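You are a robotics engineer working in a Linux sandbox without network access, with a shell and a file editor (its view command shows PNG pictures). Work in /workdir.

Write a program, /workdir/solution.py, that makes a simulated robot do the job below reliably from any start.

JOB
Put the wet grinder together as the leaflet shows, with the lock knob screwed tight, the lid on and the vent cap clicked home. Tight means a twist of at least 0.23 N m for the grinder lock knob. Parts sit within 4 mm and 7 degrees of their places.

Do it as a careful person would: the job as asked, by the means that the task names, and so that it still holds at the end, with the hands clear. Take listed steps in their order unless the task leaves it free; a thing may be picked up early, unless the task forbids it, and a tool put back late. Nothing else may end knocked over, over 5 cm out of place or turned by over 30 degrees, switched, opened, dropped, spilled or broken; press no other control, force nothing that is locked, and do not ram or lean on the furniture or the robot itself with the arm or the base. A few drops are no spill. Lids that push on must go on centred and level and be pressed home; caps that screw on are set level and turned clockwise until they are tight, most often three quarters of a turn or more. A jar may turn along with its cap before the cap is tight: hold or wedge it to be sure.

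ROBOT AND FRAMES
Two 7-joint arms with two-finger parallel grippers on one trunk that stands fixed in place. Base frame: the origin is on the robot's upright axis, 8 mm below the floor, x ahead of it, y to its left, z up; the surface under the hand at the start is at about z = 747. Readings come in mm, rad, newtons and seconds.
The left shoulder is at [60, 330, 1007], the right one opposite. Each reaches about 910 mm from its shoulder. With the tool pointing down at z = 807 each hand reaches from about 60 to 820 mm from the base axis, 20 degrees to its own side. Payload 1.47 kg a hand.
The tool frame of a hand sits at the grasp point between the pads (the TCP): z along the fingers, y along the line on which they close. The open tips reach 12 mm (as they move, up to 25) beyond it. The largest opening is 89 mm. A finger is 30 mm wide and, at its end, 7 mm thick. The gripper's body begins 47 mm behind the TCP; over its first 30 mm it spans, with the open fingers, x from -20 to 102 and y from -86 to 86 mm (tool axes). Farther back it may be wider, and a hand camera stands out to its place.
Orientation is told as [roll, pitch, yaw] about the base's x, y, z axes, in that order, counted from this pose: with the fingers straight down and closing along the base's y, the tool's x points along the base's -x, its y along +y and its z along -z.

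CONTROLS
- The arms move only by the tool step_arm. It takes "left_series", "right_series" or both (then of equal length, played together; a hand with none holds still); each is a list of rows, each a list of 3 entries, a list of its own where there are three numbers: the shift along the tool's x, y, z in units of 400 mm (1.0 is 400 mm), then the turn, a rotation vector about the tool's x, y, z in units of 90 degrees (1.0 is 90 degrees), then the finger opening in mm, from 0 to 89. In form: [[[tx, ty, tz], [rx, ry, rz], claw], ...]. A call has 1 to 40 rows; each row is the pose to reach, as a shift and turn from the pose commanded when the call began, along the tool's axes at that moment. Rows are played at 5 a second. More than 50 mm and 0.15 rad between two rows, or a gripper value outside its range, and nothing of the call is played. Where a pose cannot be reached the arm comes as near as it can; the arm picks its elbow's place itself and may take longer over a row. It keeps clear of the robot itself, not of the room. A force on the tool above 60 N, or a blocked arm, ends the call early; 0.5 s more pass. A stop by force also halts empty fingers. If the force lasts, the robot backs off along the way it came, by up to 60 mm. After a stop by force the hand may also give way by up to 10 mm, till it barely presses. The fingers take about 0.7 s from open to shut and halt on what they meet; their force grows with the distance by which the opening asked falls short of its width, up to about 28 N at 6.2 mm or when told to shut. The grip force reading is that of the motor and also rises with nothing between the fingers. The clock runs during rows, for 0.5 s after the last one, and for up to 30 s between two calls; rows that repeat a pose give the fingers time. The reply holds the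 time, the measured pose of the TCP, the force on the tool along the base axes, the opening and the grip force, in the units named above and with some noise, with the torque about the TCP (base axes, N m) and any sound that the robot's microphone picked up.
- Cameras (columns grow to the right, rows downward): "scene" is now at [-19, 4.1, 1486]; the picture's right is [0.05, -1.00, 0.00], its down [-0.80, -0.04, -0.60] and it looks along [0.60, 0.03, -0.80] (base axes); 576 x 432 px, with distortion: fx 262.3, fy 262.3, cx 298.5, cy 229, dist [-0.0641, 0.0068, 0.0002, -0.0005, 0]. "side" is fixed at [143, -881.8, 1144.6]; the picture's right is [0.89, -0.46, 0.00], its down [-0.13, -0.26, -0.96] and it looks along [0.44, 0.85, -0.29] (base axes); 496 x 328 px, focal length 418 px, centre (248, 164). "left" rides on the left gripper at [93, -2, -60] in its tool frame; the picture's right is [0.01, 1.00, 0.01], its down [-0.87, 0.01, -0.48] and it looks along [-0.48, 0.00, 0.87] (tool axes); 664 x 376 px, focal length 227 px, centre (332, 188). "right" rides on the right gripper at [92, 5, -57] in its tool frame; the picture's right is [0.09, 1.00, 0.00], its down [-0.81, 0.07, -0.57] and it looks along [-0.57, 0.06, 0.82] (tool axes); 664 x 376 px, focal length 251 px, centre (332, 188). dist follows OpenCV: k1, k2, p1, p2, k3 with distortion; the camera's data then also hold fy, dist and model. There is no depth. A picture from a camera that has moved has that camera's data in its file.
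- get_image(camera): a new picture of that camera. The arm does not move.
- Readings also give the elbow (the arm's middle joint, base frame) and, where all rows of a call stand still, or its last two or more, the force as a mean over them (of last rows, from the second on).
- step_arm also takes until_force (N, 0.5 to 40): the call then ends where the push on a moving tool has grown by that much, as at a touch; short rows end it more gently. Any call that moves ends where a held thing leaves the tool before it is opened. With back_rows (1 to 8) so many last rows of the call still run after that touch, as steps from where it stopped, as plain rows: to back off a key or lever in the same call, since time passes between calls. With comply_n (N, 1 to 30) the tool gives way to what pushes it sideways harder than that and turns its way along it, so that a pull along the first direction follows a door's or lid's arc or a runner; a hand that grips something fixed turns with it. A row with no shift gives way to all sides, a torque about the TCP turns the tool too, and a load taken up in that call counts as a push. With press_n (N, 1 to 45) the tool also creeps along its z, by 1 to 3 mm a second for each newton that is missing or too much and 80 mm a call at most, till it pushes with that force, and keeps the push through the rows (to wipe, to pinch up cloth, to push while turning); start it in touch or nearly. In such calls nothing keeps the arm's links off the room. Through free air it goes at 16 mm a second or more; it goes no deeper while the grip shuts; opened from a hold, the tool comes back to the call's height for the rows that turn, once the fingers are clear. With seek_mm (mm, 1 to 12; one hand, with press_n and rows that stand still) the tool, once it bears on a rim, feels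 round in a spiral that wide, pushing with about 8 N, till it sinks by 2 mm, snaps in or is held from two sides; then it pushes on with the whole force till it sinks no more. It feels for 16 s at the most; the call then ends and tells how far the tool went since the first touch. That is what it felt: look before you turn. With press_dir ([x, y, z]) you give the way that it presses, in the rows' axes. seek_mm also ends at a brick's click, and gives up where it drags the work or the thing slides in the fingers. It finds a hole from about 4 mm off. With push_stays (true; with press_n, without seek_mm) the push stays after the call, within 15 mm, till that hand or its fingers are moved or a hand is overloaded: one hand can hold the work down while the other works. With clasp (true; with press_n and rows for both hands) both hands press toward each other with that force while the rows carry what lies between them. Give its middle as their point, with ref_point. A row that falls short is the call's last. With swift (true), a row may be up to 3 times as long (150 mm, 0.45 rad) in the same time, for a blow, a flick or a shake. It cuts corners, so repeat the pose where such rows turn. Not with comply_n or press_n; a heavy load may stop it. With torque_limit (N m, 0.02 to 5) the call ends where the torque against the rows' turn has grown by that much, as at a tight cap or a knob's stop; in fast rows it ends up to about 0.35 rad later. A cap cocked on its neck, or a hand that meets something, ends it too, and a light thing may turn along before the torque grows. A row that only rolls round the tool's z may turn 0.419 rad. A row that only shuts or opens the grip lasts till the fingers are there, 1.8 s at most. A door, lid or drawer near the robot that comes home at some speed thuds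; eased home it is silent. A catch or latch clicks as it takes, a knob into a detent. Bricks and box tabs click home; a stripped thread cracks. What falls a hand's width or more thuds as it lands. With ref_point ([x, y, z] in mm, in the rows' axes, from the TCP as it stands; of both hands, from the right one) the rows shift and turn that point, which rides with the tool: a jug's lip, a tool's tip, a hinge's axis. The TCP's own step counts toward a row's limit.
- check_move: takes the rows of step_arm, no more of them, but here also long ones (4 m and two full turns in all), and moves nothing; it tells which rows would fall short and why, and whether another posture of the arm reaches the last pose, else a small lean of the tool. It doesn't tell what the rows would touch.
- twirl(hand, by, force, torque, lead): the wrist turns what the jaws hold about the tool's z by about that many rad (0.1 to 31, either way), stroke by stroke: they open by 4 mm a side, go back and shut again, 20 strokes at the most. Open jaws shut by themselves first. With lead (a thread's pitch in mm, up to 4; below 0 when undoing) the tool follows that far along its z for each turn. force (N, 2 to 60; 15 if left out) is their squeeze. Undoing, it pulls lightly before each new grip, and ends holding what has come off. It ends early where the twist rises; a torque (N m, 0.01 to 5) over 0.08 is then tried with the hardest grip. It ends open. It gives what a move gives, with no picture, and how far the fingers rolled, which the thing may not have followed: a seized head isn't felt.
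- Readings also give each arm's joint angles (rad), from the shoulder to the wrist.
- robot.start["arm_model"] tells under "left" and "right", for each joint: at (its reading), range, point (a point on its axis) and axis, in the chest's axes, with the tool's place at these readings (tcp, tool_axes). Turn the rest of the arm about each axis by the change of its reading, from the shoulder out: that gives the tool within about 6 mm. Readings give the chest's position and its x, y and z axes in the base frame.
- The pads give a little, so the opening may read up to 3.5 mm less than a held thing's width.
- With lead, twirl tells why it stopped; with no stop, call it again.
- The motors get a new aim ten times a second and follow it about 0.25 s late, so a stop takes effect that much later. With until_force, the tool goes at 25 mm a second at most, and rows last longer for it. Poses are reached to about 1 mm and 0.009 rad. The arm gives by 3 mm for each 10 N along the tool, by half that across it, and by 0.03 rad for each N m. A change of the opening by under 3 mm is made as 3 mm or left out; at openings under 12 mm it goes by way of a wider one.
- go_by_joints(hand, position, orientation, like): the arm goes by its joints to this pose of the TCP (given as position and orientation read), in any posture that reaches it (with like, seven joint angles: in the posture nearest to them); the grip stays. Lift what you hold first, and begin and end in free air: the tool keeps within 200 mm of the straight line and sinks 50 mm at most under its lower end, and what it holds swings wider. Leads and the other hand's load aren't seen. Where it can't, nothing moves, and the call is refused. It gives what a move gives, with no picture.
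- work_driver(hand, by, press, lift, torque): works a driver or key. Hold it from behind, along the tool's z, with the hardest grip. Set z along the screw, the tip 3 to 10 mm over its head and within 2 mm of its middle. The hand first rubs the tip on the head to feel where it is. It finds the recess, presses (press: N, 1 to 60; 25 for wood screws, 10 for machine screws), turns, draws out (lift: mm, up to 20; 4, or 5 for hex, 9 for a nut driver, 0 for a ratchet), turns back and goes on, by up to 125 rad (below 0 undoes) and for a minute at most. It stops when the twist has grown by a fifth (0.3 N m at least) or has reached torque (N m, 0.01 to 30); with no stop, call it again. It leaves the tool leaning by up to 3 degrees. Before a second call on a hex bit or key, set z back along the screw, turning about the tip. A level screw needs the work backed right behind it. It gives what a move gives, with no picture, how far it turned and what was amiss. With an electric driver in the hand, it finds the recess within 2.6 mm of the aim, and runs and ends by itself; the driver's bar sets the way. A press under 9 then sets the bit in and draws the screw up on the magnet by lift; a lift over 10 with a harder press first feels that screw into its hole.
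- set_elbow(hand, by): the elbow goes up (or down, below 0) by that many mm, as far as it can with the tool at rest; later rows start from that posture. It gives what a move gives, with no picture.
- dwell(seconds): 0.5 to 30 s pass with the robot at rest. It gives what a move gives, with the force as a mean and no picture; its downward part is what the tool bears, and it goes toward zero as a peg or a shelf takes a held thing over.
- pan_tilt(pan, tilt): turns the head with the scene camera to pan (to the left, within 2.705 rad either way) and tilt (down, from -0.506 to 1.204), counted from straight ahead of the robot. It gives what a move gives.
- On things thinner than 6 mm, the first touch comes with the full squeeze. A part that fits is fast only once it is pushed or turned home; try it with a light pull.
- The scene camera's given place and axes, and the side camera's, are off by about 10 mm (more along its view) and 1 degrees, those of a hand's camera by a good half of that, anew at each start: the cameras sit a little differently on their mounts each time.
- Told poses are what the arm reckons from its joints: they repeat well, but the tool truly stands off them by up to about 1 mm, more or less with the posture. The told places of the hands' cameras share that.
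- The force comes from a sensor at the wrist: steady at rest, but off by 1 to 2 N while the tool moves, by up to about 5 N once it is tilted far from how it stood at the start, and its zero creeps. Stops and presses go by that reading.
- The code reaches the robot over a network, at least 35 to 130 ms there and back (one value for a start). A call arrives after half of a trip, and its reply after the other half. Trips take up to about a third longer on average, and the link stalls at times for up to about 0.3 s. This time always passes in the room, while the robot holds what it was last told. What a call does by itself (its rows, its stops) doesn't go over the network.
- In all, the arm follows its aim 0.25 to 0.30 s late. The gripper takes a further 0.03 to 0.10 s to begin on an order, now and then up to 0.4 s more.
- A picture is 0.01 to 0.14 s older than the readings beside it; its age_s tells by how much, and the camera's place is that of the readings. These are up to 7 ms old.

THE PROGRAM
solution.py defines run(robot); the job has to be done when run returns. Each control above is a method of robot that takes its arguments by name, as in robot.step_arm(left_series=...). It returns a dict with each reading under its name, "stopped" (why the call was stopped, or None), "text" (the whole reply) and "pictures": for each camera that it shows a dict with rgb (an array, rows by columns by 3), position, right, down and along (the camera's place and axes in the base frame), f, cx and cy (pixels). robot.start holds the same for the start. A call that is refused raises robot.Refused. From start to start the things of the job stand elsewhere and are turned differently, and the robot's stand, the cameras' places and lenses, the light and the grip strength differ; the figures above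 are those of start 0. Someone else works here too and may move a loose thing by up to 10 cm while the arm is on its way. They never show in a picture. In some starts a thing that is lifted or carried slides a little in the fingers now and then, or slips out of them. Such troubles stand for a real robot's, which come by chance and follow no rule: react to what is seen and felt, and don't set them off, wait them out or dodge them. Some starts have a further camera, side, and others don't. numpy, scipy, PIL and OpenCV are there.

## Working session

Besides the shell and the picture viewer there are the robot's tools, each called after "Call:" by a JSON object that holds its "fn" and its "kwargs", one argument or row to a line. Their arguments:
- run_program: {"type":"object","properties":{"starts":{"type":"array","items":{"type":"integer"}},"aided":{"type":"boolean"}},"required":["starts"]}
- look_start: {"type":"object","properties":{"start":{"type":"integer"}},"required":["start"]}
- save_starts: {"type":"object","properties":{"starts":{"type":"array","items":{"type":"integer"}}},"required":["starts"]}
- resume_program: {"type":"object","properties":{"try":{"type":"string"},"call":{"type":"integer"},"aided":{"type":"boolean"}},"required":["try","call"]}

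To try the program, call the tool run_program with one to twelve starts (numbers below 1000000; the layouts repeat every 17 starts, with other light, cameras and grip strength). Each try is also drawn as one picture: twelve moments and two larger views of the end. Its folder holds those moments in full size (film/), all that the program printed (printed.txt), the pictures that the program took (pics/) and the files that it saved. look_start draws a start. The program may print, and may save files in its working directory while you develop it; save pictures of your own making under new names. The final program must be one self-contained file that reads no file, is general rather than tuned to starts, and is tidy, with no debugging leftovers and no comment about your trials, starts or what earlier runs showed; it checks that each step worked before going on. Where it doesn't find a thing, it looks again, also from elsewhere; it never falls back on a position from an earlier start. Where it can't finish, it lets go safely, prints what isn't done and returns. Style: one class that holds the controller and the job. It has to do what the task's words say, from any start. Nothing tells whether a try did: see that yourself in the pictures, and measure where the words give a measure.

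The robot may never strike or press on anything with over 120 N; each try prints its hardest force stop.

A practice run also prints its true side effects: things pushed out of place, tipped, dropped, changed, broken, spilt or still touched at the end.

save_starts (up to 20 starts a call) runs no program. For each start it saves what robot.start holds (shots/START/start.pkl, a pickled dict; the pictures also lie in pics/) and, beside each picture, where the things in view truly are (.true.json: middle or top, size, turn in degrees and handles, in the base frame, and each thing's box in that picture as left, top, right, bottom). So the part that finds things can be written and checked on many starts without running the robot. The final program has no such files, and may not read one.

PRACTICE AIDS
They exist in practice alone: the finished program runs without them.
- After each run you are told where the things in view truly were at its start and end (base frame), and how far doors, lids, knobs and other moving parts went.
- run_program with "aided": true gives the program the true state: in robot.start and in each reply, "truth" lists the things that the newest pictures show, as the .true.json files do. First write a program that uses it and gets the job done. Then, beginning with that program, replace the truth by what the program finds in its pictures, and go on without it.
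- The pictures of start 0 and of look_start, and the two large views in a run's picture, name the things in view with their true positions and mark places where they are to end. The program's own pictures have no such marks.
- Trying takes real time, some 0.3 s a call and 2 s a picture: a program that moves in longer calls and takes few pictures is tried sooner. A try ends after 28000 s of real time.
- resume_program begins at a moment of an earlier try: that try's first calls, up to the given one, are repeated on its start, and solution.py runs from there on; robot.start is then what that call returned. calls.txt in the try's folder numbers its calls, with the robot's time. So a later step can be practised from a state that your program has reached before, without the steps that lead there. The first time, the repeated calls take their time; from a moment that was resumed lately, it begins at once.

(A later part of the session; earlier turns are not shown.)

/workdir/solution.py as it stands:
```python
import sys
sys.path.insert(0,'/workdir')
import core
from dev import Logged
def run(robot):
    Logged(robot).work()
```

```bash
cd /workdir && cat src/c_arm.py
```

```text
class Assembler:
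    """The controller of the two arms, and the job."""

    def __init__(self, robot):
        self.robot = robot
        self.state = dict(robot.start)
        self.arms = {hand: self.read_arm(hand) for hand in HANDS}
        self.scale = 1.03
        self.base = None
        self.parts = []
        self.margin = ROOMY

    # Readings and plain moves

    def read_arm(self, hand):
        model, chest = self.state["arm_model"][hand], np.array(self.state["chest position"])
        axes = Rotation.from_matrix(np.array(model["tool_axes"]).T).as_matrix()
        side = 1 if hand == "left" else -1
        return Record(name=hand, at=np.array(model["at"]), limits=np.array(model["range"]),
                      points=model["point"] + chest, axes=unit(np.array(model["axis"])),
                      tool=pose(axes, model["tcp"] + chest), aim=self.tool(hand), claw=WIDE_OPEN,
                      rest=shift(330, side * 500, 1090) @ attitude(side * 30, 20), side=side,
                      held=None, hold=None, bias=np.zeros(3), lens=None)

    def tool(self, hand):
        angles = Rotation.from_euler("xyz", self.state[hand + "_orientation"])
        return pose(angles.as_matrix() @ np.diag([-1.0, 1.0, -1.0]), self.state[hand + "_position"])

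    def reading(self, arm, name):
        return np.array(self.state[f"{arm.name}_{name}"], float)

    def call(self, control, **arguments):
        try:
            reply = getattr(self.robot, control)(**arguments)
        except self.robot.Refused as refusal:
            raise Setback(f"the robot refused a move ({refusal})") from refusal
        self.state.update({"heard": "", **reply})
        return reply

    def check_load(self, arm):
        if arm.held and self.reading(arm, "opening") < arm.width - 6:
            part, arm.held = arm.held, None
            part.pose = self.tool(arm.name) @ arm.hold
            raise Setback(f"the {part.kind} slipped out of the fingers")

    def follow(self, arm, poses, **stops):
        """Plays tool poses as rows. Tells whether they were played to the end."""
        steps = inverse(arm.aim) @ np.array(poses)
        twists = Rotation.from_matrix(steps[:, :3, :3]).as_rotvec(degrees=True)
        rows = [[(way / 400).tolist(), (twist / 90).tolist(), arm.claw] for way, twist in zip(steps[:, :3, 3], twists)]
        reply = self.call("step_arm", **{arm.name + "_series": rows}, **stops)
        played = not reply["stopped"] and "out of reach" not in reply["text"]
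        arm.aim = poses[-1] if played else self.tool(arm.name)
        self.check_load(arm)
        return played

    def glide(self, arm, goal, speed=150.0, claw=None, wait=0, **stops):
        """Moves the tool along a straight line. Tells whether it got to its end."""
        arm.claw = arm.claw if claw is None else float(np.clip(claw, 0, WIDE_OPEN))
        twist = Rotation.from_matrix(arm.aim[:3, :3].T @ goal[:3, :3]).magnitude()
        count = int(np.clip(np.ceil(max(5 * distance(arm.aim, goal) / speed, twist / 0.12)), 1, 40 - wait))
        shares = np.minimum(np.arange(1, count + wait + 1) / count, 1)
        return self.follow(arm, poses_between(arm.aim, goal, shares), **stops)

    def orbit(self, arm, axis, angle, sink=0.0, wait=0, **stops):
        """Turns the tool about an upright axis while it sinks."""
        shares = np.linspace(0, 1, int(np.ceil(abs(angle) / 8 + 0.01)) + 1)[1:]
        poses = [shift(z=-sink * k) @ about(axis, angle * k) @ arm.aim for k in [*shares] + [1] * wait]
        return self.follow(arm, poses, **stops)

    def nudge(self, arm, way, **options):
        return self.glide(arm, shift(*way) @ arm.aim, **options)

    def grip(self, arm, opening):
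        self.glide(arm, arm.aim, claw=opening, wait=2)
        return float(self.reading(arm, "opening"))

    def feel(self, arm):
        """The force on the tool at rest."""
        self.glide(arm, arm.aim, wait=1)
        return self.reading(arm, "ft_force")

    # The room

    def place(self, x=0.0, y=0.0, z=0.0):
        """A frame at nominal coordinates of the grinder."""
        return self.base @ shift(x * self.scale, y * self.scale, z * self.scale)

    def level(self, height):
        return self.base[2, 3] + height * self.scale

    def skin(self, kind):
        """Points on the outside of a part, in its frame."""
        half = np.array(KINDS[kind].half) * self.scale
        if kind in ("wiper", "holder"):
            return box_points(-half, half, 12)
        if kind == "stone":
            rings = [circle(half[1], -half[0], 24), circle(half[1], 15 * self.scale, 24), circle(9, half[0], 8)]
            return apply(turn("y", 90), np.vstack(rings))
        radii = np.arange(half[0], 0, -14)
        return np.vstack([circle(r, z, int(r / 2) + 8) for r in radii for z in (-half[2], half[2])])

    def load(self, arm):
        """Points on what a hand holds, in the tool's frame."""
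        return apply(arm.hold, self.skin(arm.held.kind)) if arm.held else None

    def solids(self, without=None):
        """Upright prisms round the table and the board, then the leaflet, the grinder, the cradles and the parts."""
        size = self.scale
        found = [prism(self.place(x, y), a * size, b * size, self.level(top), corner * size) for x, y, a, b, top, corner in FIXTURES]
        for part in self.parts:
            if part is without or part.pose is None or any(arm.held is part for arm in self.arms.values()):
                continue
            flattest = part.pose[:3, np.argmin(abs(part.pose[2, :3]) + (0, 0.1, 0.1))]
            axes = turn("z", np.degrees(np.arctan2(flattest[1], flattest[0])))
            round_plan = part.kind not in ("wiper", "holder", "stone") and abs(part.pose[2, 2]) > 0.7
            wall = 4.0 if part.kind == "drum" and part.pose[2, 2] > 0.99 else None
            skin = self.skin(part.kind)
            for piece in np.array_split(skin[skin[:, 2].argsort()], 4 if part.kind == "wiper" and tilt(part.pose) > 3 else 1):
                points = apply(axes.T @ part.pose, piece)
                low, high = points.min(0), points.max(0)
                a, b, _ = (high - low) / 2
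                found.append(prism(axes @ shift(*(low + high) / 2), a, b, high[2], min(a, b) if round_plan else 0, wall))
        return found

    def clearance(self, tools, opening, solids, load=None):
        """How far the hand, with its load, stays from the solids at each of these poses. Its body counts as padded."""
        points = hand_points(round(opening))
        points = points if load is None else np.vstack([points, load])
        padding = np.clip(-1 - points[:, 2] / 10, 0, 4)
        return (gaps(apply(np.reshape(tools, (-1, 4, 4)), points), solids, 34.0) - padding).min(1)

    def link_clearance(self, arm, joints, solids):
        """How far the wrist and the forearm stay from the solids, the arms' feet and the resting arm."""
        tools, points, _ = forward(arm, joints)
        spine = [tools[:, :3, 3] - 190 * tools[:, :3, 2], tools[:, :3, 3] - 250 * tools[:, :3, 2],
                 points[:, 5], (points[:, 5] + points[:, 3]) / 2, points[:, 3]]
        robot = [prism(shift(*each.points[0]), 115, 115, each.points[0, 2] + 60, 115) for each in self.arms.values()]
        robot += [prism(other.rest @ shift(90), 210, 90, 1500, 60) for other in self.arms.values() if other is not arm]
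        room = gaps(np.stack(spine, 1), solids, 90.0) - (45, 50, 55, 55, 60)
        own = gaps(np.stack(spine[:3], 1), robot, 90.0) - 55
        return np.minimum(room.min(1), own.min(1))

    def strain(self, arm, tools, solids):
        """A cost of each tool pose for the arm: infinite where it can't take it."""
        joints, reached = postures(arm, tools)
        cost = (joints ** 2) @ (0, 0, 0.5, 0, 0.15, 0, 0.06) + 4 * np.maximum(0, 1.0 - joints[:, 3]) ** 2
        cost += 10 * np.maximum(0, joints[:, 3] - 2.6) ** 2 + np.clip(20 * (0.3 - joints[:, 5]), 0, 7)
        cost += (np.maximum(0, -arm.side * np.reshape(tools, (-1, 4, 4))[:, 1, 3] - 60) / 100) ** 2
        return np.where(reached & (self.link_clearance(arm, joints, solids) > 10), cost, np.inf)

    def reachable(self, arm, tools):
        """The first of some tool poses that the arm can take with room to spare, or else the last."""
        solids = self.solids()
        good = np.isfinite(self.strain(arm, tools, solids)) & (self.clearance(tools, arm.claw, solids, self.load(arm)) > 10)
        return tools[np.argmax([*good[:-1], True])]

    def waypoints(self, arm, goal):
        """The tool's pose, its goal, and poses that a way between them might pass."""
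        stops = [arm.aim, goal, arm.rest]
        for end in (arm.aim, goal):
            rises = [self.level(height) - end[2, 3] for height in (110, 170, 230, 290, 350)]
            stops += [shift(z=rise) @ end for rise in rises if rise > 10]
            inward = unit((arm.points[0] - end[:3, 3]) * (1, 1, 0))
            for way, angle, rise in ((50, 0, 30), (120, 0, 80), (70, 60, 10), (70, -60, 10)):
                stops.append(shift(*apply(turn("z", angle), way * inward + rise * UP)[0]) @ end)
        for y, height in itertools.product((40, 240), (290, 370)):
            stops.append(shift(450, arm.side * y, self.level(height)) @ attitude(-arm.side * 15, 30))
        return np.array(stops)

    def route(self, arm, goal, margin):
        """The shortest way through free air to a pose, as tool poses with their joint angles; empty if there is none."""
        solids, load, stops = self.solids(), self.load(arm), self.waypoints(arm, goal)
        joints, usable = postures(arm, stops)
        joints[0] = self.reading(arm, "joint angles")
        room = self.clearance(stops, arm.claw, solids, load)
        usable[2:] &= room[2:] > margin
        least = min(0, self.link_clearance(arm, joints[:2], solids).min() - 2)

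        @lru_cache(maxsize=None)
        def free(a, b):
            count = 8 + int(distance(stops[a], stops[b]) / 12 + 6 * abs(joints[a] - joints[b]).max())
            path = np.linspace(joints[a], joints[b], count)
            tools = forward(arm, path)[0]
            tools[:, :3, 3] += np.linspace((stops[a] - tools[0])[:3, 3], (stops[b] - tools[-1])[:3, 3], count)
            astray = (tools - np.linspace(stops[a], stops[b], count))[:, :3, 3]
            wanted = np.min([room[k] - 2 + 0.15 * np.linalg.norm((tools - stops[k])[:, :3, 3], axis=1) for k in (a, b)], 0)
            return (np.linalg.norm(astray, axis=1).max() < 150 and astray[:, 2].min() > -35
                    and self.link_clearance(arm, path, solids).min() > least
                    and (plumb(stops[a], stops[b])
                         or (self.clearance(tools, arm.claw, solids, load) >= np.minimum(wanted, margin)).all()))

        lengths = 0.6 + abs(joints - joints[:, None]).max(2) + np.linalg.norm((stops - stops[:, None])[..., :3, 3], axis=2) / 200
        lengths[:, ~usable] = np.inf
        while True:
            way, before = [1], dijkstra(lengths, indices=0, return_predecessors=True)[1]
            while before[way[0]] >= 0:
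                way.insert(0, before[way[0]])
            blocked = next((leg for leg in itertools.pairwise(way) if not free(*leg)), None)
            if not blocked:
                return [(stops[k], joints[k]) for k in way[1:]]
            lengths[blocked] = np.inf

    def travel(self, arm, goal):
        """Takes the hand through free air to a pose, after the other hand has made room."""
        for other in self.arms.values():
            if other is not arm and distance(other.aim, other.rest) > 30 and goal is not arm.rest:
                self.travel(other, other.rest)
        legs = self.route(arm, goal, 22) or self.route(arm, goal, 10)
        if not legs:
            self.unwind(arm)
            legs = self.route(arm, goal, 10)
        if not legs:
            raise Setback(f"the {arm.name} hand has no free way")
        for stop, joints in legs:
            near = distance(arm.aim, stop) < 60 and abs(joints - self.reading(arm, "joint angles")).max() < 0.4
            if not ((near or plumb(arm.aim, stop)) and self.glide(arm, stop, speed=80 if near else 150)):
                self.swing(arm, stop, joints)

    def unwind(self, arm):
        """Draws the hand up and straight back to its rest, where the arm takes its usual posture."""
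        self.trace("UNWIND", arm.name)
        self.nudge(arm, max(0, self.level(320) - arm.aim[2, 3]) * UP)
        for goal in (pose(arm.aim[:3, :3], arm.rest[:3, 3]), arm.rest):
            line = poses_between(arm.aim, goal, np.linspace(0, 1, 40))
            if self.clearance(line, arm.claw, self.solids(), self.load(arm)).min() > 10:
                self.glide(arm, goal)
        if distance(arm.aim, arm.rest) < 200:
            self.swing(arm, arm.rest)

    def rise(self, arm):
        """Draws the hand straight up until it is in free air."""
        heights = np.arange(0, 260, 10)
        room = self.clearance([shift(z=height) @ arm.aim for height in heights], arm.claw, self.solids(), self.load(arm))
        if room[0] < 24:
            self.nudge(arm, heights[np.argmax(room >= 24)] * UP, speed=70)

    def swing(self, arm, goal, joints=None, halvings=3):
        """Takes the arm to a pose by its joints, and in shorter legs where the robot finds no way."""
        joints = postures(arm, goal)[0][0] if joints is None else joints
        angles = Rotation.from_matrix(goal[:3, :3] @ np.diag([-1.0, 1.0, -1.0])).as_euler("xyz")
        try:
            arrived = not self.call("go_by_joints", hand=arm.name, position=goal[:3, 3].tolist(),
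                                    orientation=angles.tolist(), like=joints.tolist())["stopped"]
            arm.aim = goal if arrived else self.tool(arm.name)
        except Setback:
            middle = (self.reading(arm, "joint angles") + joints) / 2
            if halvings and abs(joints - middle).max() > 0.25:
                self.swing(arm, forward(arm, middle[None])[0][0], middle, halvings - 1)
                self.swing(arm, goal, joints, halvings - 1)
                return
            arrived = distance(arm.aim, goal) < 150 and self.glide(arm, goal)
        self.check_load(arm)
        if not arrived:
            raise Setback(f"the {arm.name} hand was stopped on its way")

    def viewpoint(self, arm, target, reach, swing, slant):
        """A free tool pose that shows a target from about so far, so far round and so far from above."""
        bearing = np.degrees(np.arctan2(*(target - arm.points[0])[1::-1]))
        tools, costs = [], []
        for farther, around, flatter in itertools.product((0, 40, 90, 150), range(-90, 91, 15), (-20, -10, 0, 10, 20, 30)):
            frame = attitude(bearing + swing + around, 22 + slant + flatter)
            offset = apply(frame, LENS + (reach + farther) * apply(turn("y", -22), UP)[0])[0]
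            tools.append(shift(*target - offset) @ frame)
            costs.append(farther / 30 + abs(around) / 20 + abs(flatter) / 8)
        tools, solids = np.array(tools), self.solids()
        costs = costs + self.strain(arm, tools, solids) / 2
        for k in np.argsort(costs)[:np.isfinite(costs).sum()]:
            if self.clearance(tools[k], WIDE_OPEN, solids, self.load(arm))[0] > 25:
                return tools[k]
        raise Setback(f"the {arm.name} hand has no place to look from")
```

```bash
cd /workdir && cat src/d_sight.py; cat build.py; cat dev.py; ls runs | tail -15
```

```text
    # Seeing

    def picture(self, arm):
        """A view from a hand's camera, taken at rest."""
        self.call("dwell", seconds=0.5)
        shot = self.call("get_image", camera=arm.name)["pictures"][arm.name]
        view = make_view(shot, arm.name, self.tool(arm.name), float(self.reading(arm, "opening")))
        return adjust(view, arm.lens)

    def looks(self, arm, *wishes):
        """Views from those of some viewpoints that the hand can get to."""
        views = []
        for wish in wishes:
            try:
                self.travel(arm, self.viewpoint(arm, *wish))
            except Setback as setback:
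                print(f"A view is left out: {setback}.")
                continue
            if not arm.held and arm.claw < WIDE_OPEN:
                self.grip(arm, WIDE_OPEN)
            views.append(self.picture(arm))
        return views

    def tour(self, arm):
        """Views of the grinder and of the hand's side of the table."""
        k = arm.side
        wishes = ((-60, -40, 50, 400, -60 * k, 15), (-60, -40, 50, 400, 45 * k, 25), (-200, 60 * k - 35, 0, 330, 20 * k, 10),
                  (-170, 310 * k - 35, 0, 340, 0, 15), (-20, 330 * k - 35, 30, 340, -20 * k, 20))
        views = self.looks(arm, *[(self.place(*wish[:3])[:3, 3], *wish[3:]) for wish in wishes])
        if not views:
            raise Setback(f"the {arm.name} hand gets no view of the table")
        return views

    def scenery(self, without=None):
        """The placed solids that can hide something."""
        solids = placed("base", self.base, self.scale)
        for part in self.parts:
            if part is not without and part.pose is not None:
                solids += placed(part.kind, part.pose, self.scale)
        return solids

    def survey(self):
        """Finds the grinder, calibrates the hands' cameras on the scene and finds the parts."""
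        views = []
        for arm in self.arms.values():
            self.swing(arm, arm.rest)
        for arm in self.arms.values():
            own = []
            for y, azimuth in ((200, -15), (120, 0), (280, -35)):
                self.swing(arm, shift(430, y * arm.side, 1090) @ attitude(azimuth * arm.side, 45))
                own.append(self.picture(arm))
                self.base = rough_base(views + own)
                if self.base is not None:
                    break
            else:
                raise Setback("the grinder's base is not to be seen")
            own += self.tour(arm)
            self.travel(arm, arm.rest)
            arm.lens = Record(offset=calibrate(own), white=colour_at(own, apply(self.base, circle(35, DECK, 24))),
                              table=colour_at(own, apply(self.base, round_board(45))))
            views += [adjust(view, arm.lens) for view in own]
        _, self.base, self.scale = fine_base(self.base, views)
        for arm in self.arms.values():
            self.level_camera(arm, [view for view in views if view.hand == arm.name])
        for kind in SEARCH_ORDER:
            self.parts.append(Part(kind, FASTENINGS.get(kind, 0)))
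            self.find(self.parts[-1], views)

    def level_camera(self, arm, views):
        """Corrects a camera's offset so that it sees the grinder at the height that both cameras agree on."""
        seen, _ = refine("bench", self.base, self.scale, views, [], (9, 9, 9, 0, 0, 0, 0))
        upward = unit(np.mean([view.camera[2, :3] for view in views], 0))
        arm.lens.offset = arm.lens.offset @ shift(*upward * (self.base - seen)[2, 3])
        for view in views:
            adjust(view, arm.lens)

    def rests(self, kind, spot, fallen):
        """The ways in which a part can rest about a spot: for each its poses and how loosely they hold."""
        radius, _, height = np.array(KINDS[kind].half) * self.scale
        board, step = self.base[2, 3], -TABLE * self.scale
        local = apply(inverse(self.base), spot)[0, :2] - BOARD[:2, 3] * self.scale
        beyond = abs(local) - BOARD_HALF * self.scale
        outward = self.base[:3, beyond.argmax()] * np.sign(local[beyond.argmax()])
        spins = [turn("z", angle) for angle in range(0, KINDS[kind].period, 10)]
        grounds = [board] * bool(beyond.max() < 12) + [board - step] * bool(beyond.max() > min(radius, height) - 12)
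        found = [([shift(*spot[:2], ground + height) @ spin for spin in spins], LEVEL) for ground in grounds]
        if -10 < beyond.max() < radius + 12:
            frames = []
            for span in np.linspace(max(radius, 1.4 * step), max(2 * radius, 1.5 * step), 7):
                slope = np.arcsin(step / span)
                out = (span - radius) * np.cos(slope) + height * np.sin(slope) - beyond.max()
                middle = (*(spot + out * outward)[:2], board - step + radius * np.sin(slope) + height * np.cos(slope))
                astride = pose(Rotation.from_rotvec(np.cross(UP, outward) * slope).as_matrix(), middle)
                frames += [astride @ spin for spin in spins if abs(out) < 12]
            found += [(frames, TILTED)] * bool(frames)
        for ground, (axis, angle) in itertools.product(grounds, TOPPLED.get(kind, [("x", 90)]) if fallen else ()):
            lowest = min(apply(placement, solid.corners @ PLAN + z * UP)[:, 2].min()
                         for solid, placement in placed(kind, turn(axis, angle), self.scale) for z in (solid.low, solid.high))
            frames = [shift(*spot[:2], ground - lowest) @ turn("z", yaw) @ turn(axis, angle) for yaw in range(0, 360, 10)]
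            found.append((frames, TILTED if abs(angle) > 60 else LEANING))
        return found

    def spots(self, part, views, fallen):
        """The likeliest places of a part by its colour and size, each with its worth."""
        half = np.array(KINDS[part.kind].half) * self.scale
        radius = 25.5 * self.scale if part.kind == "lid" else half[0]
        solids, merit, found = self.solids(without=part), 0, []
        for height in {half[2], half.min() if fallen else half[2]}:
            points = map_points(self.base[2, 3] + 1.8 * height)
            points[..., 2] += TABLE * (gaps(map_points(self.level(-5)), solids[BOARD_ONLY]) > 0)
            colour = colour_map(part.kind, views, points) * (gaps(points - 5 * UP, solids[THINGS]) > 0)
            contrast = ring_mean(colour, 0, radius + 1) - 1.3 * ring_mean(colour, radius + 4, 1.5 * radius + 8)
            merit = np.maximum(merit, contrast)
        least = max(0.35 * merit.max(), 0.03)
        while merit.max() >= least and len(found) < 7:
            found.append((points.reshape(-1, 3)[merit.argmax()], merit.max()))
            merit[np.linalg.norm(points - found[-1][0], axis=2) < 12 + radius / 2] = 0
        return found

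    def find(self, part, views, fallen=False):
        """Searches the views for a part, wherever it lies. Tells whether it was found."""
        radius, width, _ = np.array(KINDS[part.kind].half) * self.scale
        others, solids, fits = self.scenery(without=part), self.solids(without=part)[THINGS], []
        shifts = lattice(PLAN, min(6 + 0.4 * radius, 18), 1.5)
        for spot, worth in self.spots(part, views, fallen):
            showing = [view for view in views if sample(view.free, project(view, spot[None]))[0] > 0.5]
            near = sorted(showing, key=lambda view: np.linalg.norm(view.camera[:3, 3] - spot))[:5]
            for frames, spread in self.rests(part.kind, spot, fallen) if near else ():
                score, frame = match(part.kind, frames, self.scale, near, others, shifts, spread)
                doubts = sum(distance(frame, decoy) < 10 for decoy in part.decoys)
                doubts += gaps(frame[:3, 3], solids) < min(0.8 * width, 8)
                odds = 1 if spread is LEVEL else np.interp(tilt(frame), (3, 6), (0.8, 0.98))
                DEBUG.append((part.kind, worth, score, frame))
                if score > PLAIN:
                    fits.append((score * odds * 0.6 ** doubts, worth, frame))
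        if fits:
            place = max(fits, key=lambda fit: fit[0] * fit[1] ** 1.5)[2]
            part.pose = max((fit for fit in fits if distance(fit[2], place) <= radius * fallen), key=first)[2]
            part.pose = righted(part.kind, part.pose)
        return bool(fits)

    def find_again(self, part, views):
        """Searches the views for a part that has moved or toppled, and for its twin if that was close to it."""
        twins = [twin for twin in self.loose(part.kind) if twin is not part and twin.pose is not None
                 and part.pose is not None and aside(twin.pose, part.pose) < 80]
        for twin in twins:
            twin.pose = None
        return [self.find(each, views, fallen=True) for each in (part, *twins)][0]

    def sight(self, part, view, least=PLAIN):
        """Fits the pose of a part that is at rest to a view from close by. Tells whether it shows there."""
        spins = [angle for angle in range(-15, 16, 3) if abs(angle) < KINDS[part.kind].period]
        leans, spread = [0], LEVEL if tilt(part.pose) < 0.8 else (5, 5, 0.1, 0.5, 0.5, 8, 0)
        if part.kind == "wiper":
            leans, spread = [-8, -4, 0, 4, 8], LEANING
        frames = [about(part.pose[:3, 3], spin) @ part.pose @ turn("x", lean) for spin in spins for lean in leans]
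        score, frame = match(part.kind, frames, self.scale, [view], self.scenery(without=part), lattice(PLAN, 8, 1), spread)
        self.trace("sight", part.kind, score, frame)
        if score > least and angle_between((view.camera - frame)[:3, 3], UP) < 58:
            part.pose = righted(part.kind, frame)
        return score > least

    def sight_held(self, arm, view):
        """Fits the pose of the held part in the fingers to a view."""
        kind, believed = arm.held.kind, view.tool @ arm.hold
        axes = turn("z", heading(view.tool @ turn("z", 90)) - 90)[:3, :3]
        frames = [believed @ turn("z", spin) for spin in range(0, KINDS[kind].period if kind in ("coupling", "knob") else 1, 5)]
        score, frame = match(kind, frames, self.scale, [view], [], lattice(axes.T[::2], 14, 0.5),
                             (0.3, 0.02, 0.3, 0.03, 0.3, 0.1, 0), favour=0.7, axes=axes)
        self.trace("held", kind, score, frame, believed)
        if score > PLAIN:
            arm.hold = inverse(view.tool) @ unspun(kind, frame, believed)
        arm.held.pose = view.tool @ arm.hold

    def sight_base(self, views, leeway):
        """Follows the grinder, with all that is on it, where it has slid or turned."""
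        known = [part for part in self.parts if part.pose is not None]
        others = [solid for part in known for solid in placed(part.kind, part.pose, self.scale)]
        drum = self.part("drum")
        kind = "grinder" if drum in known and distance(drum.pose, self.seat(drum)) < 20 else "base"
        fits = []
        for angle in (0, -2, 2):
            score, frame = match(kind, [self.base @ turn("z", angle)], self.scale, views, others, lattice(PLAN, leeway, 1),
                                 (0.5, 0.5, 0, 0, 0, 0.1, 0), favour=0.3)
            fits.append((score * (0.92 if angle else 1), frame))
        score, frame = max(fits, key=first)
        self.trace("base", "base", score, frame, self.base)
        if score > 2 * PLAIN:
            for part in known:
                if part.done:
                    part.pose = frame @ inverse(self.base) @ part.pose
            self.base = frame

    def sight_seated(self, part, seat, views):
        """Looks for a part on its seat or on the way down to it. Tells whether it is there."""
        spec = KINDS[part.kind]
        frames = [seat @ turn("z", spin) for spin in range(-20, 21, 5) if abs(spin) < spec.period and part.kind not in SLOTS]
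        heights = np.arange(-3, spec.gates[0] - spec.seat + 5, 0.7) * self.scale
        score, frame = match(part.kind, frames or [seat], self.scale, views, self.scenery(without=part),
                             heights[:, None] * UP, (0.1, 0.1, 1, 0.15, 0.15, 3, 0), favour=0.2)
        self.trace("seated", part.kind, score, frame, seat)
        if score > PLAIN:
            height = frame[2, 3] - seat[2, 3]
            part.pose = shift(z=-height if -4 < height < spec.blur else 0) @ frame
        return score > PLAIN

    def locate(self, part):
        """Finds out where a part is now: at its seat, near where it was last, or anywhere."""
        busy = max(self.arms.values(), key=lambda arm: distance(arm.aim, arm.rest))
        seat, views, seen = self.seat(part), [], False
        for swing in (0, 60 * busy.side) if part.pose is not None and aside(part.pose, seat) < 20 else ():
            views += self.looks(busy, ((2 * seat + part.pose)[:3, 3] / 3, 190, swing, 30))
            if views:
                self.sight_base(views, 6)
                seen = self.sight_seated(part, self.seat(part), views)
            if seen and self.seated(part):
                return
        if not seen and part.pose is not None and len(part.decoys) < 2:
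            spot = np.r_[part.pose[:2, 3], self.level(20)]
            arm = self.arms[HANDS[int(spot[1] < 0)]]
            views = self.looks(arm, (spot, 300, -30, 5), (spot, 300, 30, 25), (spot, 340, 0, -10))
            seen = views and self.find_again(part, views)
        if not seen:
            views = [view for arm in self.arms.values() for view in self.tour(arm)]
            self.sight_base(views, 30)
            if not self.find_again(part, views):
                part.pose = None
                raise Setback(f"the {part.kind} is not to be seen")

import glob,re,sys
s=''.join(open(f).read() for f in sorted(glob.glob('/workdir/src/*.py')))
open('/workdir/core.py','w').write(s)
clean=''.join(l for l in s.splitlines(True) if not re.search(r'self\.note\(|self\.trace\(|DEBUG',l))
open('/workdir/final.py','w').write(clean)
mode=sys.argv[1] if len(sys.argv)>1 else None
head="import sys\nsys.path.insert(0,'/workdir')\nimport core\nfrom dev import Logged\ndef run(robot):\n"
if mode=='final': open('/workdir/solution.py','w').write(clean)
if mode=='dev': open('/workdir/solution.py','w').write(head+(f"    core.STEPS=core.STEPS[:{sys.argv[2]}]\n" if len(sys.argv)>2 else '')+"    Logged(robot).work()\n")
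if mode=='resume': open('/workdir/solution.py','w').write(head+(f"    core.STEPS=core.STEPS[:{sys.argv[4]}]\n" if len(sys.argv)>4 else '')+f"    Logged(robot).resume({sys.argv[2]!r},{sys.argv[3]}).work()\n")
import pickle,time,os
from truthlib import *
def vec(M): return np.r_[M[:3,3],Rotation.from_matrix(M[:3,:3]).as_rotvec(degrees=True)]
class Logged(Assembler):
    def __init__(s,robot):
        super().__init__(robot); s.log=open('log.txt','w',buffering=1); s.n=0; s.shotfile=open('shots.pkl','wb'); s.nshot=0; s.tag='survey'; s.t0=time.time()
    def read_arm(s,h):
        if 'arm_model' not in s.state: s.state['arm_model']=pickle.load(open('/workdir/shots/0/start.pkl','rb'))['arm_model']
        return super().read_arm(h)
    def call(s,control,**a):
        t=time.time()
        try: r=super().call(control,**a);s.tc=getattr(s,'tc',0)+time.time()-t
        except Setback as e:
            print('REFUSED',e,a,file=s.log);s.n+=1;raise
        s.n+=1
        if control=='get_image':
            h=a['camera'];c=dict(r['pictures'][h]); c['tag']=s.tag; c['cam']=h
            c['state']={k:v for k,v in s.state.items() if k not in('pictures','text','truth','arm_model')}; c['truth']=r.get('truth'); c['belief']=s.belief()
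            pickle.dump(c,s.shotfile); s.shotfile.flush(); s.nshot+=1
        elif control!='dwell':
            h=a.get('hand') or ('left' if 'left_series' in a else 'right')
            extra={k:v for k,v in r.items() if not k.startswith(('left_','right_','chest','head','text','truth','pictures','stopped','time')) and 'joints allow' not in k and (k!='stops so far' or r['stopped'])}
            print(s.n,r.get('time_s'),control[:5],h[0],desc(s.tool(h)),'F',r[h+'_ft_force'],r[h+'_torque'],'o',r[h+'_opening'],r[h+'_gripper_force'],{k:v for k,v in a.items() if k in('until_force','press_n','torque_limit','seek_mm')} or '',(r['stopped'] or '')[:90],extra or '',file=s.log)
        return r
    most=3
    def lower(s,arm,final,short):
        r=super().lower(arm,final,short);s.note(arm,arm.held,f'lowered {r} {arm.aim[2,3]-final[2,3]:.1f}/{short} {arm.name[0]} {desc(final).split("]")[1]}');return r
    def screw(s,arm):
        import re
        n=re.findall(r'start(\d+)',os.getcwd())
        if n and int(n[0]) in eval(open('/workdir/noscrew.txt').read()):
            KINDS['knob'].blur=13;return
        super().screw(arm)
    def belief(s): return pickle.dumps((s.base,s.scale,s.parts,s.arms))
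    def true(s,kind,P):
        T=[t for t in s.state.get('truth') or [] if NAMES.get(t['name'])==kind]
        return min(T,key=lambda t:np.linalg.norm(t['centre']-P[:3,3])) if T else None
    def local(s,p): return (apply(inverse(s.base),np.array([p],float))[0]/s.scale).round(1)
    def note(s,arm,part,tag):
        P=s.tool(arm.name)@arm.hold if arm.held else part.pose;t=s.true(part.kind,P)
        print('##',s.n,part.kind,tag,s.local(P[:3,3]),*(('err',(P[:3,3]-t['centre']).round(1),'tilt',t['tilt'],'yaw',t['yaw']) if t else ()),file=s.log)
    def trace(s,what,kind,score=0,P=None,Q=None):
        if P is None:
            print('##',s.n,what,kind,file=s.log);s.save();s.fails+=what=='SETBACK'
            if s.fails>=s.most: raise Setback('DEV STOP')
            return
        t=s.true(kind,P)
        print('##',s.n,f'p{s.nshot-1}',what,kind,round(score,2),s.local(P[:3,3]),'t',round(angle_between(P[:3,2],UP),1),*(('moved',(P-Q)[:3,3].round(1)) if Q is not None and what!='base' else ()),*(('err',(P[:3,3]-t['centre']).round(1),'tilt',t['tilt']) if t else ()),*(('yaw',round(heading(P),1),t['yaw']) if t and kind in('holder','stone','wiper') else ()),*(('dyaw',round(heading(P@inverse(Q)),1)) if what=='base' else ()),file=s.log)
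    def save(s): open(f'state{s.n}.pkl','wb').write(s.belief())
    def find(s,part,views,fallen=False):
        DEBUG.clear();r=super().find(part,views,fallen);L=sorted(DEBUG,key=lambda d:-d[1]**1.5*d[2])
        if r: s.trace('find w%.2f next%s'%(L[0][1],[(round(float(d[1]),2),round(float(d[2]),2)) for d in L if distance(d[3],part.pose)>20][:1]),part.kind,L[0][2],part.pose)
        else: print('##',s.n,'NOT FOUND',part.kind,[(round(d[1],2),round(d[2],2)) for d in L[:2]],file=s.log)
        return r
    def mount(s,kind):
        s.tag=kind;s.fails=0;s.save();print('==',s.n,kind,'sim',s.state['time_s'],'real',round(time.time()-s.t0),'calls',round(getattr(s,'tc',0)),file=s.log)
        super().mount(kind)
    def resume(s,run,n):
        import core
        s.base,s.scale,s.parts,s.arms=thaw(open(f'/workdir/runs/{run}/state{n}.pkl','rb').read());s.n=n
        s.survey=lambda:None
        core.STEPS=core.STEPS[sum(p.done for p in s.parts):]
        return s
026_start9
027_start2
027_start9
028_start1
028_start11
028_start12
028_start13
028_start15
028_start16
028_start3
028_start4
028_start5
028_start6
028_start7
028_start8
```

```bash
cd /workdir && cat sm.sh; ./sm.sh runs/028_start7 '== .* wiper' | head -60; echo; ./sm.sh runs/028_start15 '== .* wiper' | head -60; cat t31.py; cat t30.py
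```

```text
#!/bin/bash
# summary of a run (exact dir or prefix with *)
for d in /workdir/runs/$1; do echo "--- $d"; grep -E "^(##|==|REFUSED)" $d/log.txt | sed -n "/${2:-^==}/,\$p" | grep -vE "${3:-lifted}" | sed -E 's/  +/ /g; s/\[ /[/g; s/ \]/]/g; s/^## //' | cut -c1-150; done
--- /workdir/runs/runs/028_start7

--- /workdir/runs/runs/028_start15
# history of true poses of a kind in a run's shots
from t20 import *
run,kind=sys.argv[1:3];last=None
for c in shots(run):
    T=[t for t in c['truth'] or [] if NAMES.get(t['name'])==kind]
    s=[(tuple(np.round(t['centre']).astype(int).tolist()),t['tilt'],t['yaw']) for t in T]
    new=[x for x in s if x not in (last or [])]
    if new: print(c['i'],c['tag'],c['state']['time_s'],new)
    last=(last or [])+new
from t20 import *
import core
def load(run,n):
    A=Off(R);A.base,A.scale,A.parts,A.arms=thaw(open(f'runs/{run}/state{n}.pkl','rb').read());return A
if __name__=='__main__':
    import os
    print(sorted(int(f[5:-4]) for f in os.listdir('runs/026_start1') if f.startswith('state')))
    A=load('026_start1',131)
    S=A.solids(without=A.part('seal'))
    for az,p in((27,(739,-25,849)),(27,(739,-25,841)),(34,(740.8,-25.9,841.3)),(37,(740.8,-25.9,841.3)),(37,(740.8,-25.9,830)),(31,(741.1,-25.2,838.6)),(27,(739,-25,828))):
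        T=shift(*p)@attitude(az,60);P=apply(T,hand_points(35));g=gaps(P,S);k=g.argmin()
        print(az,p,g.min().round(1),hand_points(35)[k],apply(inverse(A.base),P[k][None])/A.scale)grep: /workdir/runs/runs/028_start7/log.txt: No such file or directory
grep: /workdir/runs/runs/028_start15/log.txt: No such file or directory
```

```bash
cd /workdir && grep -h -E "twists|pushed" runs/028_*/log.txt | grep -v stone | cut -c1-200; grep -c SETBACK runs/028_*/log.txt; cat runs/028_*/printed.txt | sort | uniq -c | sort -rn | head -20
```

```text
## 718 knob twists [0.  0.3] [ -0.7  -0.7 223.5] err [-0.1 -0.4  5.6] tilt 0 yaw -159.0
## 729 knob twists [ 0.   -0.23  0.38  0.33  0.26  0.26  0.27  0.36] [ -0.7  -0.7 223.5] err [-0.1 -0.4  5.6] tilt 0 yaw 160.0
## 738 knob twists [ 0.   -0.43  0.52  0.41  0.46  0.53] [ -0.7  -0.7 223.5] err [-0.1 -0.4  5.6] tilt 0 yaw 143.0
## 800 vent pushed 1.4 2 [   0.  -145.5  138.5] err [ 0.7 -0.2  0.7] tilt 0 yaw -87.0
## 811 vent pushed 1.5 1 [   0.  -145.5  138.6] err [ 0.6 -0.4  0.8] tilt 0 yaw -87.0
## 822 vent pushed 1.6 0 [   0.  -145.5  138.7] err [-0.5 -0.4  0.9] tilt 0 yaw -87.0
## 599 knob twists [ 0.   -0.3   0.28  0.23  0.29  0.26  0.41  0.44] [ -0.2   0.4 225.4] err [-0.6  1.6  8.8] tilt 0 yaw 163.0
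## 606 knob twists [ 0.   -0.2   0.52  0.73] [ -0.2   0.4 225.4] err [-0.6  1.6  8.8] tilt 0 yaw 148.0
## 644 vent pushed -1.0 0 [   0.  -145.5  136.2] err [ 0.1  1.2 -0.3] tilt 0 yaw 75.0
## 587 knob twists [0.   0.34] [  0.1   0.5 223.6] err [0.5 0.6 6.7] tilt 0 yaw 22.0
## 594 knob twists [0.   0.02 0.65 0.54] [  0.1   0.5 223.6] err [0.5 0.6 6.7] tilt 0 yaw 18.0
## 634 vent pushed -1.2 0 [  -0.  -145.5  136. ] err [ 0.  -0.7 -0.5] tilt 0 yaw -51.0
## 783 knob twists [0.   0.23] [ -1.3   0.4 224.3] err [-1.3 -0.4  7.7] tilt 0 yaw -28.0
## 788 knob twists [0.   0.32] [ -1.3   0.4 224.3] err [-1.3 -0.4  7.7] tilt 0 yaw -57.0
## 799 knob twists [ 0.   -0.28  0.42  0.34  0.43  0.36  0.31  0.33] [ -1.3   0.4 224.3] err [-1.3 -0.4  7.7] tilt 0 yaw -81.0
## 806 knob twists [ 0.   -0.35  0.49  0.43] [ -1.3   0.4 224.3] err [-1.3 -0.4  7.7] tilt 0 yaw -91.0
## 845 vent pushed -0.4 0 [  -0.  -145.5  136.8] err [ 0.4 -1.1  0.7] tilt 0 yaw -107.0
## 639 knob twists [ 0.   -0.45  0.42  0.53] [ -0.4  -0.1 224.3] err [1.1 0.3 7.6] tilt 0 yaw 145.0
## 677 vent pushed -0.1 0 [  -0.  -145.5  137.1] err [ 0.6 -0.8  0.4] tilt 0 yaw 88.0
## 615 knob twists [0.   0.37] [  1.3  -0.9 224.1] err [0.7 0.4 4.2] tilt 0 yaw -43.0
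## 622 knob twists [ 0.   -0.53  0.51  0.69] [  1.3  -0.9 224.1] err [0.7 0.4 4.2] tilt 0 yaw -60.0
## 666 vent pushed 1.9 0 [  -0.  -145.5  139.1] err [-2.3  0.8  0.1] tilt 0 yaw 40.0
## 557 knob twists [ 0.   -0.09  0.39  0.42  0.42  0.51  0.6 ] [  0.   -0.2 225.6] err [-0.   0.8  7.8] tilt 0 yaw -116.0
## 596 vent pushed 1.1 0 [   0.  -145.5  138.3] err [-0.5 -0.1  0.3] tilt 0 yaw -151.0
## 616 knob twists [ 0.   -0.32  0.23  0.34  0.38  0.32  0.35  0.35] [ -0.2  -0.6 224.9] err [0.4 0.6 8.1] tilt 0 yaw 165.0
## 624 knob twists [ 0.   -0.35  0.37  0.44  0.59] [ -0.2  -0.6 224.9] err [0.4 0.6 8.1] tilt 0 yaw 154.0
## 664 vent pushed -0.6 0 [  -0.  -145.5  136.6] err [ 0.7  0.3 -0.1] tilt 0 yaw 29.0
## 566 knob twists [0.   0.32] [ -0.3   0.5 226.1] err [ 0.9 -1.2  8.3] tilt 0 yaw 138.0
## 573 knob twists [ 0.   -0.55  0.49  0.48] [ -0.3   0.5 226.1] err [ 0.9 -1.2  8.3] tilt 0 yaw 117.0
## 615 vent pushed 0.1 0 [  -0.  -145.5  137.3] err [ 0.2 -2.2 -0.6] tilt 0 yaw -101.0
## 604 knob twists [0.   0.31] [  0.4   0.7 225.1] err [0.1 0.7 7.8] tilt 0 yaw 157.0
## 615 knob twists [ 0.   -0.33  0.4   0.47  0.22  0.38  0.35  0.46] [  0.4   0.7 225.1] err [0.1 0.7 8.8] tilt 0 yaw 116.0
## 622 knob twists [ 0.   -0.3   0.46  0.69] [  0.4   0.7 225.1] err [0.1 0.7 8.8] tilt 0 yaw 97.0
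## 661 vent pushed 0.8 0 [  -0.  -145.5  137.9] err [-0.2 -1.   0.3] tilt 0 yaw -135.0
runs/028_start1/log.txt:1
runs/028_start11/log.txt:0
runs/028_start12/log.txt:0
runs/028_start13/log.txt:0
runs/028_start15/log.txt:5
runs/028_start16/log.txt:1
runs/028_start3/log.txt:0
runs/028_start4/log.txt:0
runs/028_start5/log.txt:1
runs/028_start6/log.txt:0
runs/028_start7/log.txt:5
runs/028_start8/log.txt:0
     10 The grinder is put together.
      6 Trying again: no hold takes the wiper to its place.
      1 Trying again: the wiper does not stay in one place.
      1 Trying again: the vent is not where it was.
      1 Trying again: the spring is not where it was.
      1 Trying again: the seal is not where it was.
      1 Trying again: the fingers missed the wiper.
      1 Trying again: the drum slipped out of the fingers.
      1 Trying again: the coupling is not where it was.
      1 Stopped because DEV STOP. Not done: wiper, wiper, keeper, spring, collar, knob, vent, lid.
      1 Stopped because DEV STOP. Not done: wiper, keeper, spring, collar, knob, vent, lid.
```

```bash
cd /workdir && grep -n -i -E "snap|click" runs/028_*/log.txt | sed -E 's/.*start([0-9]+).log.txt:[0-9]+:([0-9]+).*(heard.*)/\1 \2 \3/' | cut -c1-150; ./lg.sh 028_start1 775 812 200 2>/dev/null | head -60; cat lg.sh
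```

```text
1 795 heard': 'snap'}
11 644 heard': 'snap'}
12 634 heard': 'snap'}
13 845 heard': 'snap'}
16 677 heard': 'snap'}
3 666 heard': 'snap'}
4 596 heard': 'snap', 'stops so far': 1}
5 664 heard': 'snap'}
6 615 heard': 'snap'}
8 661 heard': 'snap', 'stops so far': 1}
775 r [ 514.9 -319.5 834.2] az -13 10 -0 F [-0.1,-0.3,-0.5] [0.07,-0.02,0.01] o 48.8 24.3 
776 r [ 515.1 -319.4 864.8] az -13 10 -0 F [0.0,-0.4,-0.5] [0.09,-0.02,0.0] o 48.8 24.8 
777 go_by r [ 715.4 -194.9 968.4] az 42 10 0 F [0.1,-0.5,-0.5] [0.09,0.02,0.01] o 48.8 25.2 
780 r [ 741. -172.4 969.8] az 42 10 0 F [-0.3,0.1,-0.1] [0.01,-0.03,0.0] o 48.8 24.8 
781 r [ 741.7 -172.3 939.7] az 42 10 0 F [0.0,-0.4,-0.3] [0.08,0.0,0.01] o 48.8 25.3 
782 r [ 741.6 -172.2 923.9] az 42 10 0 F [0.1,-0.4,0.2] [0.07,0.04,0.02] o 48.8 24.8 u3 
783 r [ 741.4 -172.3 916.9] az 42 10 0 F [-0.7,-0.5,-0.1] [0.07,0.06,0.01] o 48.8 25.1 u3 
784 r [ 741.3 -172.4 915.9] az 42 10 0 F [-0.1,-0.3,0.5] [0.06,0.03,0.0] o 48.8 24.8 u3 STOP4
785 r [ 741.3 -172.4 915.9] az 42 10 0 F [0.2,-0.3,0.0] [0.07,0.05,0.01] o 55.6 0.1 
786 r [ 741.2 -172.4 935.7] az 42 10 0 F [0.3,-0.3,-0.2] [0.06,0.06,0.01] o 55.6 0.1 u6 
787 r [ 741.3 -172.3 955.4] az 42 10 0 F [0.3,-0.4,-0.3] [0.07,0.06,0.02] o 55.6 0.1 
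788 r [ 747.5 -167.5 953.2] az 42 20 0 F [0.4,-0.4,0.0] [0.07,0.07,0.05] o 55.6 0.1 
789 r [ 747.4 -167.2 952.9] az 42 20 0 F [0.4,-0.5,-0.1] [0.08,0.06,0.04] o 0.0 22.6 
790 r [ 747.4 -167.4 940.9] az 42 20 0 F [0.2,-0.4,0.3] [0.06,0.05,0.03] o 0.0 22.4 u3 
791 r [ 747.8 -167.4 931.8] az 42 20 0 F [0.5,-0.4,0.7] [0.06,0.11,0.05] o 0.0 21.9 u2.5 STOP10
792 r [ 748. -167.3 931.7] az 42 20 0 F [0.1,-0.4,2.8] [0.06,0.12,0.05] o 0.0 21.9 
793 r [ 747.8 -167.3 931.6] az 42 20 0 F [0.8,-0.4,4.8] [0.05,0.12,0.05] o 0.0 21.7 
794 r [ 748.1 -167.3 931.4] az 42 20 0 F [-1.1,-0.6,5.8] [0.02,0.17,0.04] o 0.0 22.1 
795 r [ 747.5 -167.4 930.3] az 42 20 0 F [-0.8,-0.9,6.3] [0.04,0.16,0.05] o 0.0 21.3 {'heard': 'snap'}
796 r [ 747.5 -167.4 930.2] az 42 20 0 F [-3.1,-1.1,8.5] [0.01,0.23,0.03] o 0.0 21.5 
797 r [ 747.4 -167.4 930.3] az 42 20 0 F [0.2,-0.6,7.1] [0.02,0.17,0.05] o 0.0 22.3 
798 r [ 746.9 -167.4 930.2] az 42 20 0 F [2.1,-0.4,2.2] [0.07,0.08,0.05] o 0.0 22.5 
799 r [ 746. -167.6 930.1] az 42 21 1 F [-0.3,-1.4,27.6] [-0.01,0.26,0.07] o 0.0 22.4 {'press_n': 26.4} 
800 r [ 745.5 -167.7 930.5] az 42 22 2 F [-1.4,-1.3,5.1] [0.05,0.19,0.04] o 0.0 22.4 {'press_n': 44.0} stopped in row 12 (right hand): the arm was blocked; the commanded pose is now the measure {'stop
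801 r [ 746.4 -168.1 989. ] az 42 22 2 F [0.6,-0.3,0.1] [0.05,0.1,0.03] o 0.0 22.5 
802 go_by r [ 664.8 -244. 949.1] az 43 52 0 F [0.8,-0.4,0.6] [-0.01,0.17,0.14] o 0.0 22.6 
803 r [ 664.9 -243.3 949.1] az 43 52 0 F [0.9,-0.5,0.7] [-0.01,0.19,0.16] o 88.8 0.0 
806 go_by r [ 746.6 -167.6 952.2] az 42 20 0 F [0.4,-0.3,-0.2] [0.06,0.06,0.03] o 88.8 0.0 
807 r [ 746.6 -167.9 952.8] az 42 20 0 F [0.5,-0.5,0.0] [0.09,0.09,0.04] o 0.0 22.6 
808 r [ 746.7 -167.6 941. ] az 42 20 0 F [0.4,-0.6,0.3] [0.09,0.08,0.05] o 0.0 22.6 u3 
809 r [ 746.7 -167.5 930.4] az 42 20 0 F [0.4,-0.4,0.7] [0.08,0.06,0.02] o 0.0 22.6 u2.5 STOP9{'stops so far': 1}
810 r [ 745.8 -167.7 930.2] az 42 22 1 F [-1.6,-0.4,27.1] [-0.02,0.27,0.06] o 0.0 21.9 {'press_n': 26.4} 
811 r [ 745.5 -167.8 930.6] az 42 23 2 F [-1.7,-0.5,3.8] [0.04,0.25,0.05] o 0.0 23.2 {'press_n': 44.0} stopped in row 12 (right hand): the arm was blocked; the commanded pose is now the measure {'stop
812 r [ 746. -167.9 989.5] az 41 23 2 F [0.6,-0.6,0.2] [0.1,0.11,0.05] o 0.0 22.8 
#!/bin/bash
# run from-call to-call [width]
f=$(ls /workdir/runs/$1/log.txt)
awk -v a=$2 -v b=$3 '$1+0>=a && $1+0<=b' $f | sed -E "s/stopped in row ([0-9]+) \([a-z ]*\): the (force|torque)[a-z ;]*/STOP\1/; s/\{'until_force': ([0-9.]*)\}/u\1/; s/\{'torque_limit': ([0-9.]*)\}/T\1/; s/step_ //; s/ lean / /; s/ roll / /; s/, /,/g; s/  +/ /g; s/^([0-9]+) [0-9.]+/\1/" | cut -c1-${4:-130} | head -${5:-70}
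```

```bash
cd /workdir && ./sm.sh 028_start7 '== .* wiper' | head -40; echo; ./sm.sh 028_start15 '== .* wiper' | head -50; python t31.py 028_start7 wiper; python t31.py 028_start15 wiper
```

```text
--- /workdir/runs/028_start7
== 335 wiper sim 557.8 real 1093 calls 849
340 p47 sight wiper 0.16 [-150.4 -119.1 31.5] t 5.3 err [-0. -14.3 3.2] tilt 30 yaw -12.0 169.0
344 p48 sight wiper 0.18 [-152.5 -109.9 31.5] t 8.4 err [-0.2 -4.4 3.2] tilt 30 yaw 4.4 169.0
350 p49 sight wiper 0.13 [-155.4 -113.6 31.5] t 2.3 err [-4. -7.5 3.2] tilt 30 yaw -9.7 169.0
357 p50 sight wiper 0.22 [-164.2 -115.6 31.5] t 9.2 err [-13.5 -7.8 3.2] tilt 30 yaw -8.6 169.0
357 SETBACK the wiper does not stay in one place
367 p53 find w0.68 next[(0.68, 0.3)] wiper 0.37 [-153.3 -77.5 31.5] t 0.0 err [1.7 4.3 -0.8] tilt 7 yaw -11.9 169.0
367 p53 find w0.56 next[(0.56, 0.26)] wiper 0.3 [-152.5 -105.2 28.9] t 29.4 err [0.7 0.5 0.5] tilt 30 yaw -11.2 169.0
367 SETBACK no hold takes the wiper to its place
376 p56 find w0.68 next[(0.68, 0.29)] wiper 0.35 [-153.2 -77.6 31.5] t 0.0 err [1.7 4.1 -0.8] tilt 7 yaw -11.4 169.0
376 p56 find w0.55 next[(0.55, 0.22)] wiper 0.29 [-152.6 -105. 28.9] t 30.4 err [0.6 0.8 0.5] tilt 30 yaw -12.1 169.0
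376 SETBACK no hold takes the wiper to its place

--- /workdir/runs/028_start15
== 289 wiper sim 541.4 real 1180 calls 797
294 p38 sight wiper 0.15 [-156.8 -98.3 31.5] t 0.5 err [-3.6 29.7 15.7] tilt 90 yaw -10.5 175.0
300 p39 sight wiper 0.22 [-151.7 -92.1 31.5] t 0.6 err [2.3 35.3 15.7] tilt 90 yaw -5.5 175.0
304 p40 sight wiper 0.17 [-145.3 -91.1 31.5] t 0.1 err [8.8 35.5 15.7] tilt 90 yaw -6.3 175.0
308 p41 sight wiper 0.24 [-139.5 -91. 31.5] t 3.0 err [14.7 34.9 15.7] tilt 90 yaw -5.9 175.0
311 p42 sight wiper 0.2 [-141.2 -90.7 31.5] t 3.3 err [13. 35.3 15.7] tilt 90 yaw -5.6 175.0
314 SETBACK the fingers missed the wiper
327 p45 find w0.75 next[(0.52, 0.43)] wiper 0.4 [-145.2 -202.7 11.5] t 91.2 err [-0.1 -0.4 0.6] tilt 90 yaw -4.9 174.0
327 p45 find w0.54 next[(0.49, 0.37)] wiper 0.43 [-148.7 -127.1 15.6] t 89.8 err [0.9 -0.1 -0.3] tilt 90 yaw -5.3 175.0
327 SETBACK no hold takes the wiper to its place
336 p48 find w0.75 next[(0.51, 0.42)] wiper 0.42 [-145.3 -202.7 11.7] t 91.3 err [-0.2 -0.4 0.8] tilt 90 yaw -4.8 174.0
336 p48 find w0.53 next[(0.49, 0.42)] wiper 0.42 [-148.7 -127. 15.7] t 90.1 err [0.9 -0.1 -0.2] tilt 90 yaw -5.2 175.0
340 p49 sight wiper 0.28 [-145. -204.1 11.7] t 90.7 err [-0.1 -1.8 0.8] tilt 90 yaw -6.4 174.0
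343 p50 sight wiper 0.24 [-145.2 -205.3 11.7] t 90.5 err [-0.4 -3. 0.8] tilt 90 yaw -6.6 174.0
352 p51 held wiper 0.26 [48.9 -34.7 248.1] t 0.4 moved [-0. -0.3 -0.6] err [-0.4 -0.5 0.5] tilt 3 yaw 172.9 -8.0
352 p51 base base 0.42 [0.2 0.1 0.] t 0.0 dyaw -0.0
352 p51 sight holder 0.32 [0.5 -0.3 136.9] t 0.0 err [0.6 0.2 0.2] tilt 0 yaw 83.0 83.0
354 wiper hover [48.6 0. 219.3] err [-0.2 -0.5 0.4] tilt 2 yaw -8.0
370 wiper lowered True 36.0/36 r az 83 lean 55 roll 0 [47.9 -1.4 168.1] err [-0.1 -0.8 0.6] tilt 2 yaw -8.0
378 p52 base base 0.43 [0.3 -0.3 0.] t 0.0 dyaw -0.0
378 p52 seated wiper 0.41 [48.9 -0.1 133.4] t 0.1 moved [0. 0.1 0.8] err [0.4 -1. 0.6] tilt 2 yaw 172.3 -7.0
== 378 wiper sim 731.0 real 1589 calls 1053
378 SETBACK no hold takes the wiper to its place
387 p55 find w0.62 next[(0.62, 0.13)] wiper 0.42 [-149.1 -127.1 15.4] t 90.1 err [1. -0.3 -0.6] tilt 90 yaw -5.3 175.0
387 SETBACK no hold takes the wiper to its place
396 p58 find w0.62 next[(0.62, 0.12)] wiper 0.42 [-149.2 -127.1 15.7] t 90.0 err [0.9 -0.3 -0.3] tilt 90 yaw -5.3 175.0
396 SETBACK no hold takes the wiper to its place
0 survey 9.6 [((432, -182, 789), 1, 169.0), ((423, -216, 789), 1, 160.0)]
15 seal 161.1 [((423, -216, 789), 2, 160.0)]
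23 coupling 239.7 [((424, -215, 789), 4, 160.0)]
32 drum 332.4 [((424, -214, 789), 4, 160.0)]
40 holder 425.4 [((424, -214, 789), 5, 160.0)]
44 stone 528.2 [((432, -179, 789), 7, 169.0), ((428, -204, 785), 30, 169.0)]
0 survey 10.3 [((539, -83, 776), 1, 180.0), ((537, -143, 776), 0, 159.0)]
15 seal 175.9 [((539, -85, 776), 3, 180.0)]
19 coupling 230.4 [((539, -85, 776), 4, 180.0)]
31 holder 392.4 [((539, -85, 776), 5, 180.0)]
34 stone 443.3 [((539, -86, 776), 5, 180.0)]
35 stone 494.6 [((539, -86, 776), 6, -180.0)]
38 wiper 551.6 [((542, -113, 760), 90, 175.0), ((537, -189, 755), 90, 174.0)]
51 wiper 692.4 [((753, -45, 994), 3, -8.0)]
52 wiper 731.0 [((757, -10, 878), 2, -7.0)]
```

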